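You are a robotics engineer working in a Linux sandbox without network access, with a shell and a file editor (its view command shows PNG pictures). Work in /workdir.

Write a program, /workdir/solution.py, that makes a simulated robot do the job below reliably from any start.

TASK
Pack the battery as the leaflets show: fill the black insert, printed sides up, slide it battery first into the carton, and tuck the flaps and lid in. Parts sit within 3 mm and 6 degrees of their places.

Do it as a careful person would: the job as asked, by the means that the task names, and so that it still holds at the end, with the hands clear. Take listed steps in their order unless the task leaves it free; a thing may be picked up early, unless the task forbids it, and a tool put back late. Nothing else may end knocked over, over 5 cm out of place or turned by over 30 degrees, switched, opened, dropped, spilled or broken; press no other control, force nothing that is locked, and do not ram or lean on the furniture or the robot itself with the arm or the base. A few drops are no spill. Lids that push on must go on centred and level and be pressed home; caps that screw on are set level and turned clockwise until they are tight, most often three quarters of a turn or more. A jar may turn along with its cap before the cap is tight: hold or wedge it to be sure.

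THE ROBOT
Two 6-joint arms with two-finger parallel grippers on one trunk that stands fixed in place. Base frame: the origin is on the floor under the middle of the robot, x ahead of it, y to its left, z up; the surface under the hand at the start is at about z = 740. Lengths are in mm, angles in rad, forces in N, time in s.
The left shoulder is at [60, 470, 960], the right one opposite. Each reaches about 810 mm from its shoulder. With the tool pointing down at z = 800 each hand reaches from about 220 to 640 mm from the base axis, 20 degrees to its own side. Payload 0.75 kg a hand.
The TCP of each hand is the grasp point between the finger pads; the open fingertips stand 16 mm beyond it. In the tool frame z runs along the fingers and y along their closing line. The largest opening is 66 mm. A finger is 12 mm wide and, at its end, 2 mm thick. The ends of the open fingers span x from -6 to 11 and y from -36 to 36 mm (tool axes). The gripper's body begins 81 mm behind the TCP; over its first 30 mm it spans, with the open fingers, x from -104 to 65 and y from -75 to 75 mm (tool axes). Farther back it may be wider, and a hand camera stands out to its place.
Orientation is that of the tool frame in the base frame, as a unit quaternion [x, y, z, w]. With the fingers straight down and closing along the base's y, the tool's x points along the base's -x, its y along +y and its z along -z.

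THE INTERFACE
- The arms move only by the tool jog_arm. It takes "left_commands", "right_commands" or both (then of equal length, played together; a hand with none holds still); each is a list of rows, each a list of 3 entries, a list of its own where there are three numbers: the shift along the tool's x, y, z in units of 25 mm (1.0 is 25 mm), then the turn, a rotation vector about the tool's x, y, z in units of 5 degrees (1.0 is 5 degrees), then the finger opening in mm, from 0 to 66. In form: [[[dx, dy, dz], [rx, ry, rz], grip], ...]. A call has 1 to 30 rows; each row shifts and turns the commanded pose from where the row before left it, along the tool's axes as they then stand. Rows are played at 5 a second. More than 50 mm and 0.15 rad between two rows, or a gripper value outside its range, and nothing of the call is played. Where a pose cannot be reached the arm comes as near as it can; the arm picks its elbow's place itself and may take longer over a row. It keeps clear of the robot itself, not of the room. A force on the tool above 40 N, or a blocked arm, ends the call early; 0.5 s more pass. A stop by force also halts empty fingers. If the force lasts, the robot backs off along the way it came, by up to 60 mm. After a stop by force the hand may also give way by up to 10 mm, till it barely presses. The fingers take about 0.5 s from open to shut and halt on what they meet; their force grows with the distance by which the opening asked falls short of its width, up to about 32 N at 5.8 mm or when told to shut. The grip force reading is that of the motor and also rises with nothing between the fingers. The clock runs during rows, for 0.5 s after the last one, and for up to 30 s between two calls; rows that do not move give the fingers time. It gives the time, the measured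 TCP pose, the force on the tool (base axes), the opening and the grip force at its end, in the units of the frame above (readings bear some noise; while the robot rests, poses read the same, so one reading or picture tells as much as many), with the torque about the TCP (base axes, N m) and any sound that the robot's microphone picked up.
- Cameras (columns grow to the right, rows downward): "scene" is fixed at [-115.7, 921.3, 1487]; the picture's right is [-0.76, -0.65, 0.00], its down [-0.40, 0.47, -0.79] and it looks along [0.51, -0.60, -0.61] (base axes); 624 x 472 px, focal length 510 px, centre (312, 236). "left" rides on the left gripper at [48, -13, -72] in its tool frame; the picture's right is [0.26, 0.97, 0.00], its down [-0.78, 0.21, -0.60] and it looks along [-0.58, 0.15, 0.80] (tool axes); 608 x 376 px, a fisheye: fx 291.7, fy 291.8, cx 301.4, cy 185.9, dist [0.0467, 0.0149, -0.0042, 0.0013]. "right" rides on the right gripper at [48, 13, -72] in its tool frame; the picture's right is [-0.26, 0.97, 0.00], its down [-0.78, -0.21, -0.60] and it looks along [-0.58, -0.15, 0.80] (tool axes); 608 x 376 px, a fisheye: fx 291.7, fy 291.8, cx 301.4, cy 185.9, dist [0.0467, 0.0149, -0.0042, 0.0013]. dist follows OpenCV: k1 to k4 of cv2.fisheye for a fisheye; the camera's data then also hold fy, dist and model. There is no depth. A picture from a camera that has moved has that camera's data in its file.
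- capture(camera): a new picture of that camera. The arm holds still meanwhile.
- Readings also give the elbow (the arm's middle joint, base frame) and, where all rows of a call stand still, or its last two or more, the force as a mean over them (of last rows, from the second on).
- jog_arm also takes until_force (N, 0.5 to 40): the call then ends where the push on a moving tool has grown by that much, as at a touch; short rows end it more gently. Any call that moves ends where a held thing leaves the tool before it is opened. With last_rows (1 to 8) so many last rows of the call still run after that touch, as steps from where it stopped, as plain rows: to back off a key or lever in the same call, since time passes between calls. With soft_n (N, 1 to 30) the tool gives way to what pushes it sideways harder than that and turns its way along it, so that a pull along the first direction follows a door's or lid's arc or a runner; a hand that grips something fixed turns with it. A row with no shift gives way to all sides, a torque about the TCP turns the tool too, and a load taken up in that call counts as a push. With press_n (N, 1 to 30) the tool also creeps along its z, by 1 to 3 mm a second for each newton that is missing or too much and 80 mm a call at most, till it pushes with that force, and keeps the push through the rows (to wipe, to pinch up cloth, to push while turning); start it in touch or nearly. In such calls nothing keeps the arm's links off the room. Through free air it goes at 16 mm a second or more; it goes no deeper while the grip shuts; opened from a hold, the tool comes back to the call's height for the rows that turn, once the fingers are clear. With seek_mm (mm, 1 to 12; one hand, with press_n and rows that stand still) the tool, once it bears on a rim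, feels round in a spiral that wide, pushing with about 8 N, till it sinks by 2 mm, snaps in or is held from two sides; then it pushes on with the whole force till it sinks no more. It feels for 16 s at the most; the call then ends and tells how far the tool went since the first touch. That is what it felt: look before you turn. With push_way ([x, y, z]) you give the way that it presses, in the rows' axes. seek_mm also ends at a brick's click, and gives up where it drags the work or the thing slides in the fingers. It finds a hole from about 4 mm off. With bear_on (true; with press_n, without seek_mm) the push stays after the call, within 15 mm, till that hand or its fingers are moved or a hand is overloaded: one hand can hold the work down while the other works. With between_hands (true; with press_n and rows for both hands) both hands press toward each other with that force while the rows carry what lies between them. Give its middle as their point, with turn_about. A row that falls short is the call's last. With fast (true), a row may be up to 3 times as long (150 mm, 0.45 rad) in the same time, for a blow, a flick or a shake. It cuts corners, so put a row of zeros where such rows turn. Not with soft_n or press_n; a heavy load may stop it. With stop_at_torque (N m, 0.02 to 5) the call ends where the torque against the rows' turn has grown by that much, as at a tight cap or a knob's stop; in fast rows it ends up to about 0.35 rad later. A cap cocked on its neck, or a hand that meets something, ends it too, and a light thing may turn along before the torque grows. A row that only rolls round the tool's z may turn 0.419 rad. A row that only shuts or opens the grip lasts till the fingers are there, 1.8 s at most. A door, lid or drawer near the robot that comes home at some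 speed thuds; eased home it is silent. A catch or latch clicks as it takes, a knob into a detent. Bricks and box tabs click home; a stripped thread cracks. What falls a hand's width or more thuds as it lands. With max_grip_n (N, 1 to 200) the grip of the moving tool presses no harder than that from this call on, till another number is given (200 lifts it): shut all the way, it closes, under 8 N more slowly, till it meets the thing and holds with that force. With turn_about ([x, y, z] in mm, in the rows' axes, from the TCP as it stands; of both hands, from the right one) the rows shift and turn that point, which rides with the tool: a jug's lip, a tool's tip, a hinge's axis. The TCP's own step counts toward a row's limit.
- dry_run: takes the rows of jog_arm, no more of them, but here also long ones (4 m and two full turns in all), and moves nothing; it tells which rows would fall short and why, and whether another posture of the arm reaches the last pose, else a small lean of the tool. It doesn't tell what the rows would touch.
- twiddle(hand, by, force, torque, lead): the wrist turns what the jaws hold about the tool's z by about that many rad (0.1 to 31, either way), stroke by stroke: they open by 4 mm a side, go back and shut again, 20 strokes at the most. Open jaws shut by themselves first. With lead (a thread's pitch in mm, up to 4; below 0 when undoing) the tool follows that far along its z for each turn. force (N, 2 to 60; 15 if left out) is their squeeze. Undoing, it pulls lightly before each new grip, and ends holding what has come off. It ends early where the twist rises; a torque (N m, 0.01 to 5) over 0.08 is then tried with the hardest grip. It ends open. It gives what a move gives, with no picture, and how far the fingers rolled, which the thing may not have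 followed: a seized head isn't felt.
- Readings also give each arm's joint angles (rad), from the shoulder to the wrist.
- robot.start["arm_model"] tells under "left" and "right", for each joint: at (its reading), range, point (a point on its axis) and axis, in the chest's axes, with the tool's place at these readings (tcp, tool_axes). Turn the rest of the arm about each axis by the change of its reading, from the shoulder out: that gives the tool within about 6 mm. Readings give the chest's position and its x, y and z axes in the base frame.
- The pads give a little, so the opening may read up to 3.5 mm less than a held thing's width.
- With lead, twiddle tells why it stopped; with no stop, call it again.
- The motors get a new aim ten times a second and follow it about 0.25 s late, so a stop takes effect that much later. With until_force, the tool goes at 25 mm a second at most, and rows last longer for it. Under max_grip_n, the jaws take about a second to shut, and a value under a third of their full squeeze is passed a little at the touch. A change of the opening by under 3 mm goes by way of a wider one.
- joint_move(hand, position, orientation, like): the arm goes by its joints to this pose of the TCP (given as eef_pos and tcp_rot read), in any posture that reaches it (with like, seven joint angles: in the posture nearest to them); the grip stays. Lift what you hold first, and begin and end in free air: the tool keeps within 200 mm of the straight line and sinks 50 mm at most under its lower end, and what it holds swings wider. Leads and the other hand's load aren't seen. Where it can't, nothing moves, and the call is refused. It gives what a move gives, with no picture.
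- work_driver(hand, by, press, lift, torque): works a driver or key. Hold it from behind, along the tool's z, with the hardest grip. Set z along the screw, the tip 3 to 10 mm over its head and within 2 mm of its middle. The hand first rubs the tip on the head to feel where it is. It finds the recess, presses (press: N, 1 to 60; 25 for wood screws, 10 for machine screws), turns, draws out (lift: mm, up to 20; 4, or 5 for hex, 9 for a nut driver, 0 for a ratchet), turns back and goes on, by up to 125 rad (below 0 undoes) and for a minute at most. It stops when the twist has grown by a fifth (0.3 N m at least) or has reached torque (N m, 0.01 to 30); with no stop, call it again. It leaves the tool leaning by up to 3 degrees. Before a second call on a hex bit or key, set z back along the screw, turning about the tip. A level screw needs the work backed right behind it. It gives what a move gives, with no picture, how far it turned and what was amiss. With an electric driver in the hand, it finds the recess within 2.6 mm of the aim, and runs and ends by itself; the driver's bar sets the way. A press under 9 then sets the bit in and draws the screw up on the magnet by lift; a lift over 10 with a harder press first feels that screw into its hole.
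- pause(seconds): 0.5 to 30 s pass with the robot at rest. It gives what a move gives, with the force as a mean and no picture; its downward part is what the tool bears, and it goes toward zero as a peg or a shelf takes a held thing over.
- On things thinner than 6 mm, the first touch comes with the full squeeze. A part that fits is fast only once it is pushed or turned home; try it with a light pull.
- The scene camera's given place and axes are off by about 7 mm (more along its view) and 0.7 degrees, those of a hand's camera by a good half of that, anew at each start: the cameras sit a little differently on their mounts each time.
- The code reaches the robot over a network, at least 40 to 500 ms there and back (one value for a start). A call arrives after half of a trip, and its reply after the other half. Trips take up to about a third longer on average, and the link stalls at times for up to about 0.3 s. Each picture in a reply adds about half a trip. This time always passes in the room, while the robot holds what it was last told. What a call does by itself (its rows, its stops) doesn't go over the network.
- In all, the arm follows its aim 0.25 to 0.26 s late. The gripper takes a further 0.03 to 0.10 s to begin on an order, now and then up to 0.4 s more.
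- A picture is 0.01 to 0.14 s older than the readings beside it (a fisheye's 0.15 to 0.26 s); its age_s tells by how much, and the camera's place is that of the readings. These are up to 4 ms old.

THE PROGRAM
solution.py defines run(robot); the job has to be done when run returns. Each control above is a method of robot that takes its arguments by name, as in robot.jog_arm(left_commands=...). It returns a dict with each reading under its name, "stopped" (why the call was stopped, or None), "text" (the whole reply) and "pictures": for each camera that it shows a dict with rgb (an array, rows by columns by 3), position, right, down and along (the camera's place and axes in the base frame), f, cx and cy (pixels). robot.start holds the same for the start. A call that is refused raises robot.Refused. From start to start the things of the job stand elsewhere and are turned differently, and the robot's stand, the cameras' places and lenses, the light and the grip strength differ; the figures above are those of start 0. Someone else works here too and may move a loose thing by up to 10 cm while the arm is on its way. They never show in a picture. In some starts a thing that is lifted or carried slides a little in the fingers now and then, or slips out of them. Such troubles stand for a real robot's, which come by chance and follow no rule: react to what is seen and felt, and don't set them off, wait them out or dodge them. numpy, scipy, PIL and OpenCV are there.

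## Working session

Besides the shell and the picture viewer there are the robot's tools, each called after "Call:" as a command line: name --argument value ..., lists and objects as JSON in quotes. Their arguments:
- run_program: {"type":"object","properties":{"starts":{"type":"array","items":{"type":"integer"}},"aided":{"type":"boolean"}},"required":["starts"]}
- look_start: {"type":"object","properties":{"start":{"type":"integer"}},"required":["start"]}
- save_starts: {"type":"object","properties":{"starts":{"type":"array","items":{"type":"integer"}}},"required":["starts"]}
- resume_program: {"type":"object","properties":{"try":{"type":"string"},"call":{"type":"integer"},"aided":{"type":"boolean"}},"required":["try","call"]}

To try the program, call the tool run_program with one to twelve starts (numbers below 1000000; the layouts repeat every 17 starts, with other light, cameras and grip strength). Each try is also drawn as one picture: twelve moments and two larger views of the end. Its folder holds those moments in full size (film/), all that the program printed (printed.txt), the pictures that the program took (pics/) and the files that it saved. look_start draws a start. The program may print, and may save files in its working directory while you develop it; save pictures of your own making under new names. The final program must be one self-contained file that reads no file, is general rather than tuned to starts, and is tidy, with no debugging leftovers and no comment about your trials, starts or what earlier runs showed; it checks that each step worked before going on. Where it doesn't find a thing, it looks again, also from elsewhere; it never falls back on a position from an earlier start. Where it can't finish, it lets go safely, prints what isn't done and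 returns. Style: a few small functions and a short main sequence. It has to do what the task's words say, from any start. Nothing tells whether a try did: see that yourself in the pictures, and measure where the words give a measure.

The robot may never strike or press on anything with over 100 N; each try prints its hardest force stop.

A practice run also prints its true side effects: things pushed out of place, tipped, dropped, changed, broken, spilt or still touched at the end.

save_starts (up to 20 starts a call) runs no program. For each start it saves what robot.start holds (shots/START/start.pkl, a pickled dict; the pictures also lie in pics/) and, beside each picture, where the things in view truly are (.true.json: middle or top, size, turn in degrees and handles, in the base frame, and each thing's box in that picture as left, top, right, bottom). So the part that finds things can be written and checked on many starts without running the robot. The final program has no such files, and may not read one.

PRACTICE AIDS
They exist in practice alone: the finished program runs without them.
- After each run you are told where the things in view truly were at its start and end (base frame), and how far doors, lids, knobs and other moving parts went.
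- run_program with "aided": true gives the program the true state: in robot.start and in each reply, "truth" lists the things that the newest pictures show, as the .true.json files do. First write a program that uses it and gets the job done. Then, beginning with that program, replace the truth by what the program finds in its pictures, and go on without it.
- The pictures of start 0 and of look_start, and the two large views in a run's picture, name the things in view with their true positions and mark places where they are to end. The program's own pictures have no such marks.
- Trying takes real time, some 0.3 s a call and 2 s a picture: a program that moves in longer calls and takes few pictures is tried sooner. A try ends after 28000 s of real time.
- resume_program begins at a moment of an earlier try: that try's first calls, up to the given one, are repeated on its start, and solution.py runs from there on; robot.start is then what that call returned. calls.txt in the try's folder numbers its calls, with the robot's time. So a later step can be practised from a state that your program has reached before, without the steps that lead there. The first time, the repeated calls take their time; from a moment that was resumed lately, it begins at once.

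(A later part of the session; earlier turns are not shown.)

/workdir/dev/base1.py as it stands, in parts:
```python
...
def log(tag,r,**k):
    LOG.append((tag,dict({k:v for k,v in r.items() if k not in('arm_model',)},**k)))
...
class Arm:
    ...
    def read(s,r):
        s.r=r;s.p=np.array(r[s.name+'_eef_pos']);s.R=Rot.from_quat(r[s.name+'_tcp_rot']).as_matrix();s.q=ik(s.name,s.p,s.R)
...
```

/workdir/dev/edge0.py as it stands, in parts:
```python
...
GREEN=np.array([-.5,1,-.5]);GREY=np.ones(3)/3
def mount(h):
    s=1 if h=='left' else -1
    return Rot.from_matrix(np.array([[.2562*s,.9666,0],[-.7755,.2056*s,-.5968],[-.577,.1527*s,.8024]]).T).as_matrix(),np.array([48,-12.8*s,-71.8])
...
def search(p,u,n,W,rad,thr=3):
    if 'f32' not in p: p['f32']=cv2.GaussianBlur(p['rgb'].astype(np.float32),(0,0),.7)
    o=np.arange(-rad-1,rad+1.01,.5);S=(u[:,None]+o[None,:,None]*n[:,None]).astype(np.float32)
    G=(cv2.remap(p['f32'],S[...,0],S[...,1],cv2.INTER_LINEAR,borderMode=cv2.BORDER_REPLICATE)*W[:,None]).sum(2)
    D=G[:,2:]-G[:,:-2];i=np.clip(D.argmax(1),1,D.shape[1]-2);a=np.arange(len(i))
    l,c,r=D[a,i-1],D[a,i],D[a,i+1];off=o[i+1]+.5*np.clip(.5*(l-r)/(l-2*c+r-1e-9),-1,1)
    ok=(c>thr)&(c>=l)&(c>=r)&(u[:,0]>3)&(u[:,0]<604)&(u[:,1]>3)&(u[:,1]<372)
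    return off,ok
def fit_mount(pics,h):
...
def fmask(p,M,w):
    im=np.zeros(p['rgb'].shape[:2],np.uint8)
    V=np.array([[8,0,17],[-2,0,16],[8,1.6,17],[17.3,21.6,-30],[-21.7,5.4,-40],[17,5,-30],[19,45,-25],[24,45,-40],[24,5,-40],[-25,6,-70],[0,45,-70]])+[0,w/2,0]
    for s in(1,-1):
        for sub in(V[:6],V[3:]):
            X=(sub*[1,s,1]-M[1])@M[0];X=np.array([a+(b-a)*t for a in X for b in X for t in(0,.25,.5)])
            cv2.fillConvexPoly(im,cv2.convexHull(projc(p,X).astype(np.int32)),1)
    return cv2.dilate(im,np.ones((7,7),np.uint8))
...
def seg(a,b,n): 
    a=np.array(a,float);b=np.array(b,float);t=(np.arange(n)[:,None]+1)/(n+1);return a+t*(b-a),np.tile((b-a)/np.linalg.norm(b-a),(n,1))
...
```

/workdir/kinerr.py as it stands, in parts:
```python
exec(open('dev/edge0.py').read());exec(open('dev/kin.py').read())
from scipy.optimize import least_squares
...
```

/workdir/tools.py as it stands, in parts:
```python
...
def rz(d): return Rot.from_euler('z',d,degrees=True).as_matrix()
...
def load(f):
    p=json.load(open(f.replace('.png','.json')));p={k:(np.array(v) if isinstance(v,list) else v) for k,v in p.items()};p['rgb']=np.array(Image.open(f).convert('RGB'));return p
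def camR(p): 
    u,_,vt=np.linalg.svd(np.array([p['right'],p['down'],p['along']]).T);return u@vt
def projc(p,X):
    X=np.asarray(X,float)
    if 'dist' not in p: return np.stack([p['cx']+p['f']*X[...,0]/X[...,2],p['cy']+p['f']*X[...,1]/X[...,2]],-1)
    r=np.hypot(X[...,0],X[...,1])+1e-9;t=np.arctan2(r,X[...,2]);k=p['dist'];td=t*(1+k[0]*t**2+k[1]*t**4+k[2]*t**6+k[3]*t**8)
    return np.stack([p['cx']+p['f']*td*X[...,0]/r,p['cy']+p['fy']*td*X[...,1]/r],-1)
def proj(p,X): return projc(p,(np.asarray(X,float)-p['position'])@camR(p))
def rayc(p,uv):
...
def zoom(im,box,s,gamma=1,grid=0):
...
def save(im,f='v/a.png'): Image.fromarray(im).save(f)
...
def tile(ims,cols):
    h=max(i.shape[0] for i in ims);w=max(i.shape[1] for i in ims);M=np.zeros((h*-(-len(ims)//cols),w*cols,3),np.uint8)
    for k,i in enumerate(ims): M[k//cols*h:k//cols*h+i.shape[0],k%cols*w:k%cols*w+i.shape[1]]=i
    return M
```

View /workdir/v/a.png

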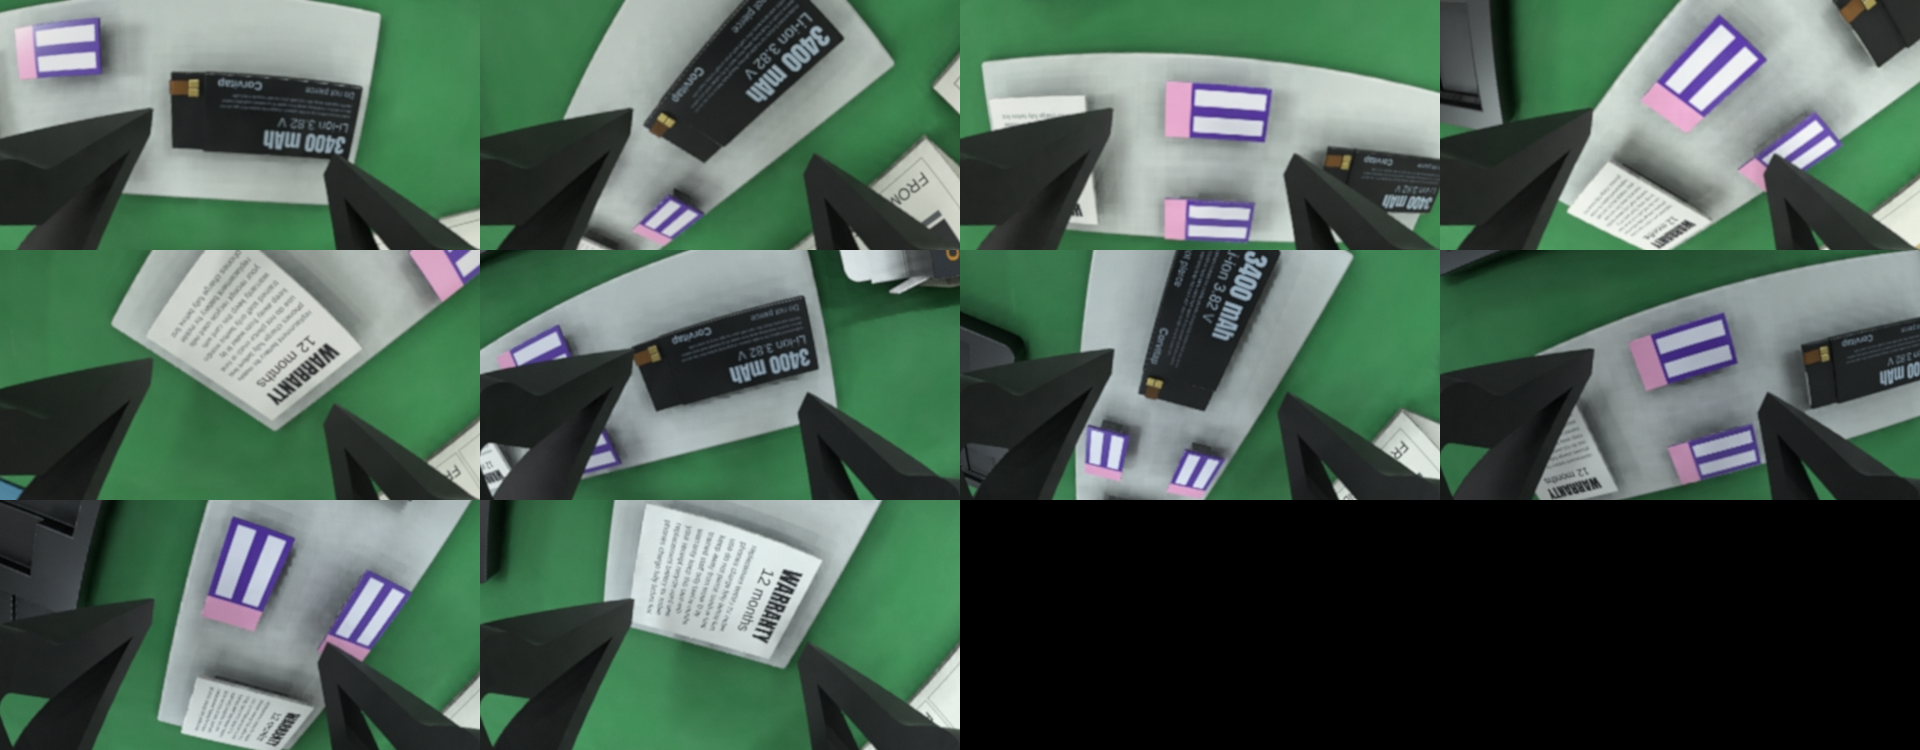

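View /workdir/v/b.png

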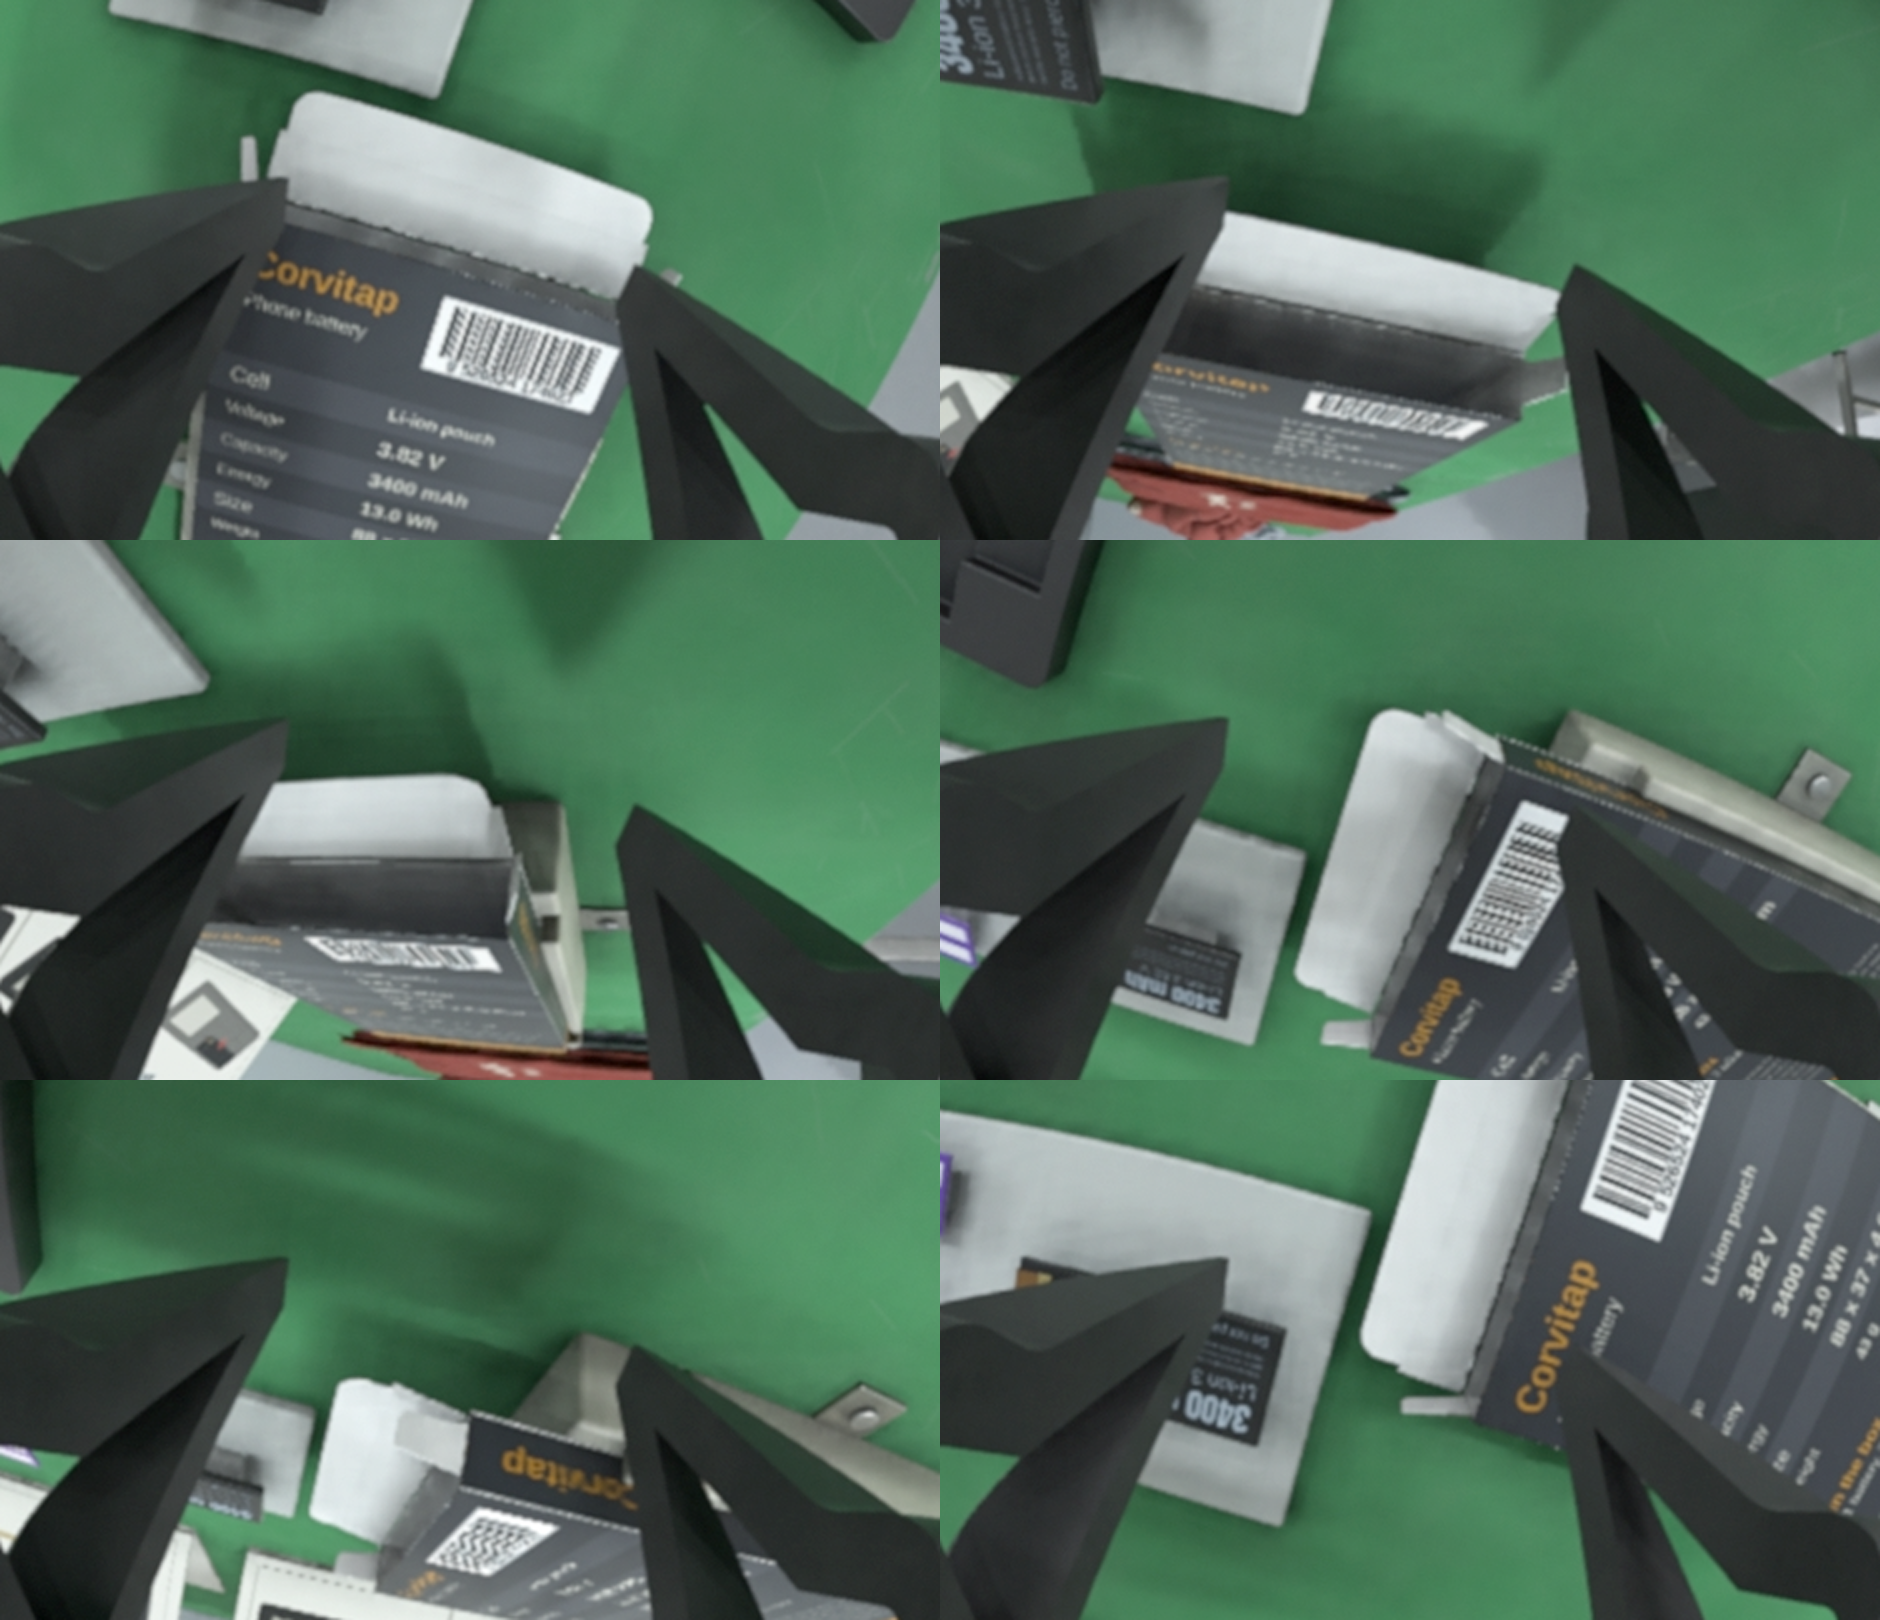

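```bash
cd /workdir; python3 - <<'E'
from tools import *
ims=[]
for s,h in((16,'left'),(3,'left'),(4,'right'),(11,'left')):
    st=pickle.load(open(f'shots/{s}/start.pkl','rb'));p=st['pictures']['scene'];R=Rot.from_quat(st[h+'_tcp_rot']).as_matrix();c=np.array(st[h+'_eef_pos'])
    u=proj(p,c+R@[-20,0,-90]).astype(int);x0,y0=max(u[0]-75,0),max(u[1]-75,0);im=zoom(p['rgb'],(x0,y0,x0+150,y0+150),4,.55)
    f=lambda X:tuple(((proj(p,c+R@np.array(X,float))-[x0,y0]+.5)*4).astype(int))
    for z in(16,-81,-111,-150,-200):
        cv2.line(im,f([-150,0,z]),f([100,0,z]),(255,255,0),1)
    for x in(-150,-104,-50,0,65): cv2.line(im,f([x,0,16]),f([x,0,-200]),(0,255,255),1)
    ims.append(im)
save(tile(ims,4)[:, :])
E
```

```text
(no output)
```

View /workdir/v/a.png

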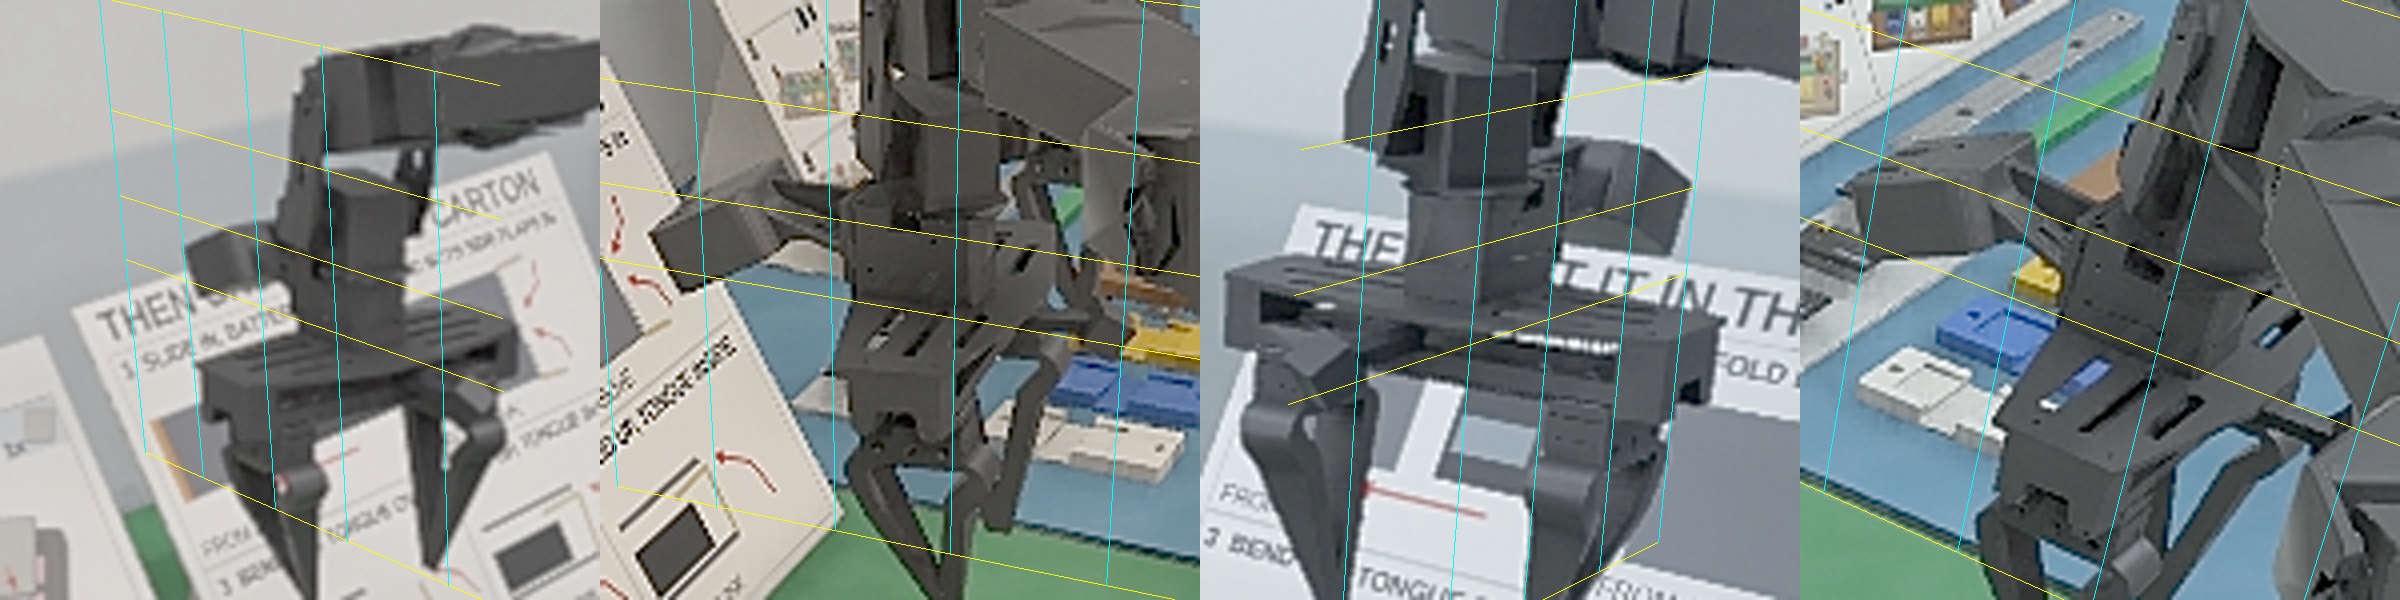

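```bash
cd /workdir; python3 - <<'E'
from tools import *
from scipy.optimize import least_squares
obs=[(0,(308.5,413.5)),(13,(249,428)),(15,(284,410)),(16,(284,392)),(2,(298,441))]
P=[pickle.load(open(f'shots/{s}/start.pkl','rb'))['pictures']['scene'] for s,_ in obs]
s=least_squares(lambda X:np.concatenate([proj(p,X)-u for p,(_,u) in zip(P,obs)]),[180,600,830]);print(s.x,s.fun)
obs=[(0,(309,437)),(13,(251,444)),(16,(285,415))]
P=[pickle.load(open(f'shots/{s}/start.pkl','rb'))['pictures']['scene'] for s,_ in obs]
s=least_squares(lambda X:np.concatenate([proj(p,X)-u for p,(_,u) in zip(P,obs)]),[180,600,830]);print(s.x,s.fun)
E
cat > rect0.py <<'E'
exec(open('dev/edge0.py').read())
def boxfit(p,mask,R,c,L,W,z,w,rads=(30,30,20,10,5,3,2),skip=()):
    E=[]
    for k,(a,b,o) in enumerate((((-L,W),(L,W),(0,1)),((-L,-W),(L,-W),(0,-1)),((L,-W),(L,W),(1,0)),((-L,-W),(-L,W),(-1,0)))):
        if k in skip: continue
        P,T=seg((*a,z),(*b,z),30);E.append(np.c_[P,T,np.tile((*o,0),(30,1))])
    E=np.vstack(E);P,T,O=E[:,:3],E[:,3:6],E[:,6:]
    for rad in rads:
        f=lambda X:projc(p,(X-c)@R);u=f(P);t=f(P+.1*T)-u;t/=np.linalg.norm(t,axis=1)[:,None];n=t[:,::-1]*[1,-1];n*=np.sign(((f(P+.1*O)-u)*n).sum(1))[:,None]
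        off,ok=search(p,u,n,np.tile(w,(len(u),1)),rad,2);ui=np.clip(u.round().astype(int),0,[607,375]);ok&=mask[ui[:,1],ui[:,0]]==0;u=u+off[:,None]*n
        g=lambda x:((projc(p,(P-c-x[:3])@(R@Rot.from_rotvec(x[3:]*.005).as_matrix()))-u)*n).sum(1)[ok]
        r=g(np.zeros(6));J=np.array([(g(e*.01)-r)/.01 for e in np.eye(6)]).T;x=np.zeros(6)
        for _ in range(8):
            Wt=1/(1+((r+J@x)/(rad*.2))**2)**2;x=-np.linalg.solve(J.T@(J*Wt[:,None])+np.eye(6)*.01*rad**2,J.T@(Wt*r))
        c=c+x[:3];R=R@Rot.from_rotvec(x[3:]*.005).as_matrix()
    print((np.abs(r+J@x)<.7).sum());return R,c
def rect(p,R,c,L,W,z,s):
    X,Y=np.meshgrid(np.arange(-L,L,1/s)+.5/s,np.arange(W,-W,-1/s)-.5/s);u=projc(p,(np.dstack([X,Y,0*X+z])-c)@R).astype(np.float32)
    im=cv2.remap(p['rgb'],u[...,0],u[...,1],cv2.INTER_CUBIC)
    for x in range(-int(L//10)*10,int(L),10): X=int((x+L)*s);cv2.line(im,(X,0),(X,8),(255,0,0));cv2.putText(im,str(x),(X+2,18),0,.4,(255,0,0))
    for y in range(-int(W//10)*10,int(W),10): Y=int((W-y)*s);cv2.line(im,(0,Y),(8,Y),(255,0,0));cv2.putText(im,str(y),(10,Y+4),0,.4,(255,0,0))
    return im
ims=[]
for s,tag,k,name,L,W,z,w in((10,'part',0,'replacement battery',43,18.5,5,GREY),(10,'part',2,'adhesive strip pack',24,13,2,GREEN),(5,'part',4,'warranty booklet',28,36,3,-GREY)):
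    LL=pickle.load(open(f'runs/006_start{s}/log.pkl','rb'));M=fit_mount([(r['pictures']['left'],r['state']['left_gripper_width']) for t,r in LL if t in('part','carton')],'left')
    r=[r for t,r in LL if t==tag][k];p=r['pictures']['left'];t=[t for t in r['truth'] if t['name']==name][0]
    Ro=rz(t['yaw']);po=np.array([*t['centre'][:2],760]);R0,c0=mount('left');Rt=camR(p)@R0.T;pt=p['position']-Rt@c0
    R=Ro.T@Rt@M[0];c=Ro.T@(pt+Rt@M[1]-po);R,c=boxfit(p,fmask(p,M,66),R,c,L,W,z,w);ims.append(rect(p,R,c,L+5,W+5,z,8))
save(np.hstack([tile(ims[:2],1),np.pad(ims[2],((0,96),(0,0),(0,0)))]))
C=[r['pictures']['left']['rgb'] for t,r in LL if t=='carton']
save(zoom(C[0],(170,0,450,330),3,.8,20),'v/b.png')
E
python3 rect0.py
```

```text
[184.83 589.26 804.52] [-5.18 -4.05  3.75 -2.02  2.97  5.3  -3.51 -1.16  2.52  0.81]
[159.27 609.03 789.65] [-1.41 -2.93  4.58  2.46 -2.35  0.83]
33
38
84
```

View /workdir/v/a.png

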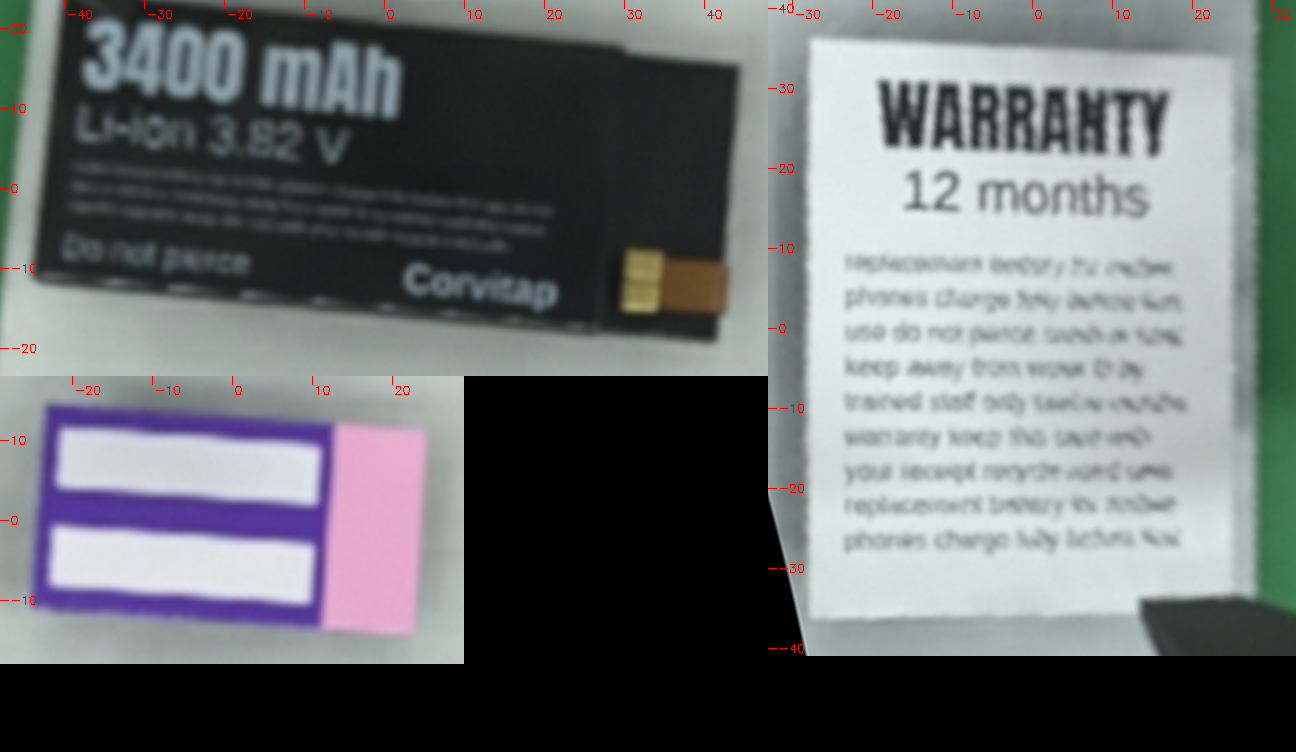

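View /workdir/v/b.png

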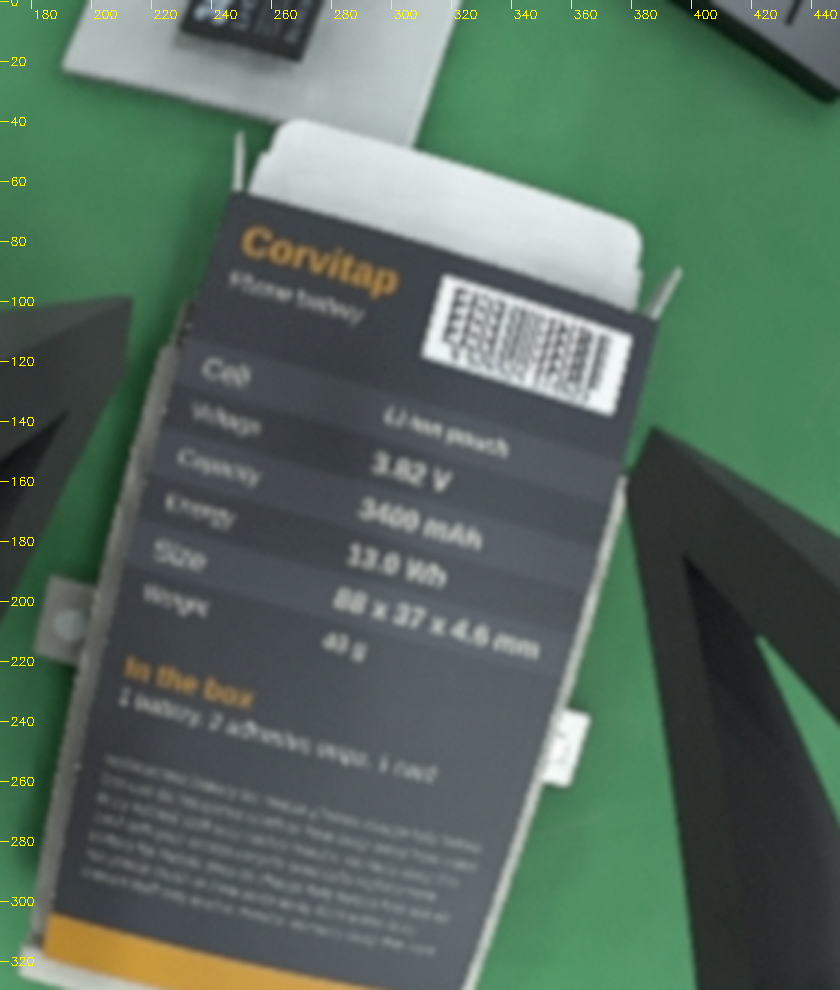

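```bash
cd /workdir; ls; ls dev runs; cat tools.py; cat dev/base1.py; cat dev/kin.py
```

```text
dev
fit_fing.py
fit_fing2.py
fit_ins.py
fit_ins0.py
kinerr.py
mont.py
pics
rect0.py
runs
shots
solution.py
start0
summ.py
tools.py
v
dev:
base0.py
base1.py
e1.py
e2.py
e3.py
e4.py
edge0.py
kin.py

runs:
002_start12
003_start12
004_start1
004_start12
004_start14
005_start11
005_start28
006_start10
006_start5
import numpy as np, cv2, pickle, json
from PIL import Image
from scipy.spatial.transform import Rotation as Rot
np.set_printoptions(precision=2,suppress=True,linewidth=200)
def rz(d): return Rot.from_euler('z',d,degrees=True).as_matrix()
def rx(d): return Rot.from_euler('x',d,degrees=True).as_matrix()
def ry(d): return Rot.from_euler('y',d,degrees=True).as_matrix()
def load(f):
    p=json.load(open(f.replace('.png','.json')));p={k:(np.array(v) if isinstance(v,list) else v) for k,v in p.items()};p['rgb']=np.array(Image.open(f).convert('RGB'));return p
def camR(p): 
    u,_,vt=np.linalg.svd(np.array([p['right'],p['down'],p['along']]).T);return u@vt
def projc(p,X):
    X=np.asarray(X,float)
    if 'dist' not in p: return np.stack([p['cx']+p['f']*X[...,0]/X[...,2],p['cy']+p['f']*X[...,1]/X[...,2]],-1)
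    r=np.hypot(X[...,0],X[...,1])+1e-9;t=np.arctan2(r,X[...,2]);k=p['dist'];td=t*(1+k[0]*t**2+k[1]*t**4+k[2]*t**6+k[3]*t**8)
    return np.stack([p['cx']+p['f']*td*X[...,0]/r,p['cy']+p['fy']*td*X[...,1]/r],-1)
def proj(p,X): return projc(p,(np.asarray(X,float)-p['position'])@camR(p))
def rayc(p,uv):
    uv=np.asarray(uv,float);x=(uv[...,0]-p['cx'])/p['f'];y=(uv[...,1]-p['cy'])/p.get('fy',p['f'])
    if 'dist' not in p:
        d=np.stack([x,y,np.ones_like(x)],-1);return d/np.linalg.norm(d,axis=-1,keepdims=True)
    td=np.hypot(x,y)+1e-12;t=td.copy();k=p['dist']
    for _ in range(12): t=td/(1+k[0]*t**2+k[1]*t**4+k[2]*t**6+k[3]*t**8)
    return np.stack([np.sin(t)*x/td,np.sin(t)*y/td,np.cos(t)],-1)
def onplane(p,uv,z):
    d=rayc(p,uv)@camR(p).T;return p['position']+d*((z-p['position'][2])/d[...,2])[...,None]
def zoom(im,box,s,gamma=1,grid=0):
    x0,y0,x1,y1=box;c=im[y0:y1,x0:x1]
    c=(255*(c/255.)**gamma).astype(np.uint8)
    c=cv2.resize(c,None,fx=s,fy=s,interpolation=cv2.INTER_CUBIC)
    if grid:
        for x in range(-(-x0//grid)*grid,x1,grid):
            X=int((x-x0+.5)*s);cv2.line(c,(X,0),(X,8),(255,255,0));cv2.putText(c,str(x),(X+2,18),0,.4,(255,255,0))
        for y in range(-(-y0//grid)*grid,y1,grid):
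            Y=int((y-y0+.5)*s);cv2.line(c,(0,Y),(8,Y),(255,255,0));cv2.putText(c,str(y),(10,Y+4),0,.4,(255,255,0))
    return c
def save(im,f='v/a.png'): Image.fromarray(im).save(f)
def plot(series,w=300,h=240,title=''):
    im=np.full((h,w,3),255,np.uint8);al=np.vstack([np.c_[x,y] for x,y in series]);lo=al.min(0);hi=al.max(0);sp=np.maximum(hi-lo,1e-9)
    cols=[(220,0,0),(0,150,0),(0,0,220),(200,120,0),(150,0,150),(0,150,150)]
    f=lambda P:np.c_[25+(P[:,0]-lo[0])/sp[0]*(w-35),h-18-(P[:,1]-lo[1])/sp[1]*(h-36)].astype(np.int32)
    o=f(np.zeros((1,2)))[0];cv2.line(im,(0,int(o[1])),(w,int(o[1])),(200,200,200));cv2.line(im,(int(o[0]),0),(int(o[0]),h),(200,200,200))
    for k,(x,y) in enumerate(series):
        cv2.polylines(im,[f(np.c_[x,y])],False,cols[k%6],1,cv2.LINE_AA)
    cv2.putText(im,'%s x %.0f..%.0f y %.1f..%.1f'%(title,lo[0],hi[0],lo[1],hi[1]),(2,12),0,.42,(0,0,0))
    return im
def tile(ims,cols):
    h=max(i.shape[0] for i in ims);w=max(i.shape[1] for i in ims);M=np.zeros((h*-(-len(ims)//cols),w*cols,3),np.uint8)
    for k,i in enumerate(ims): M[k//cols*h:k//cols*h+i.shape[0],k%cols*w:k%cols*w+i.shape[1]]=i
    return M
import numpy as np, cv2, pickle, time
from scipy.spatial.transform import Rotation as Rot
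np.set_printoptions(precision=2,suppress=True,linewidth=200)
DOWN=np.array([[-1,0,0],[0,1,0],[0,0,-1.]])
def rz(d): return Rot.from_euler('z',d,degrees=True).as_matrix()
def rx(d): return Rot.from_euler('x',d,degrees=True).as_matrix()
def ry(d): return Rot.from_euler('y',d,degrees=True).as_matrix()
LOG=[]
def log(tag,r,**k):
    LOG.append((tag,dict({k:v for k,v in r.items() if k not in('arm_model',)},**k)))
def dump():
    pickle.dump(LOG,open('log.pkl','wb'))
class Arm:
    def __init__(s,robot,name):
        s.robot=robot;s.name=name;s.read(robot.start);s.qc=s.q.copy();s.grip=66
    def read(s,r):
        s.r=r;s.p=np.array(r[s.name+'_eef_pos']);s.R=Rot.from_quat(r[s.name+'_tcp_rot']).as_matrix();s.q=ik(s.name,s.p,s.R)
    def play(s,qs,grip=None,tag='m',**k):
        s.grip=s.grip if grip is None else grip
        rows=[];p,R=fk(s.name,s.qc)
        for q in qs:
            p2,R2=fk(s.name,q);rows.append([list(R.T@(p2-p)/25),list(np.degrees(Rot.from_matrix(R.T@R2).as_rotvec())/5),s.grip]);p,R=p2,R2
        for i in range(0,len(rows),30):
            r=s.robot.jog_arm(**{s.name+'_commands':rows[i:i+30]},**k);s.read(r)
        s.qc=np.array(qs[-1]);log(tag,r,h=s.name,qc=s.qc,q=s.q)
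        return r
    def go(s,p,R,hold=0,**k):
        q=ik(s.name,np.array(p,float),R);n=int(np.ceil(max(np.linalg.norm(fk(s.name,s.qc)[0]-p)/25,np.abs(q-s.qc).sum()/.11,1)))
        return s.play(list(np.linspace(s.qc,q,n+1)[1:])+[q]*hold,**k)
    def look(s,tag=''):
        r=s.robot.capture(camera=s.name);log(tag,r,h=s.name,state=s.r);return r
def _R(axis,a):
    c,s=np.cos(a),np.sin(a)
    return np.array({'x':[[1,0,0],[0,c,-s],[0,s,c]],'y':[[c,0,s],[0,1,0],[-s,0,c]],'z':[[c,-s,0],[s,c,0],[0,0,1]]}[axis])
SH={'left':np.array([60,470,960.]),'right':np.array([60,-470,960.])}
TOOL=np.array([[0,0,1],[0,1,0],[-1,0,0.]])
UP=np.array([59.55,0,300]);FORE=300.;HAND=199.8
def fk(h,q,frames=False):
    A=_R('z',q[0]);B=A@_R('y',q[1]);e=SH[h]+B@UP;C=B@_R('y',q[2]-np.pi/2);w=e+C[:,0]*FORE
    D=C@_R('x',q[3]);E=D@_R('y',q[4]);F=E@_R('x',q[5])
    p=w+F[:,0]*HAND
    if frames: return p,F@TOOL,np.array([SH[h],SH[h],e,w,w,w]),np.array([A[:,2],B[:,1],C[:,1],D[:,0],E[:,1],F[:,0]])
    return p,F@TOOL
def ik(h,p,R):
    w=p-R[:,2]*HAND-SH[h];a=np.arctan2(w[1],w[0]);r=np.hypot(w[0],w[1]);d=np.linalg.norm(w);u=np.linalg.norm(UP)
    if d>=u+FORE: return None
    el=np.arctan2(w[2],r)+np.arccos((u*u+d*d-FORE**2)/(2*u*d))
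    q1=np.arctan2(UP[2],UP[0])-el
    f=np.arctan2(w[2]-u*np.sin(el),r-u*np.cos(el));q2=np.pi/2-q1-f
    C=_R('z',a)@_R('y',-f);M=C.T@R@TOOL.T
    q4=np.arccos(np.clip(M[0,0],-1,1));q3=np.arctan2(M[1,0],-M[2,0]);q5=np.arctan2(M[0,1],M[0,2])
    return np.array([a,q1,q2,q3,q4,q5])
```

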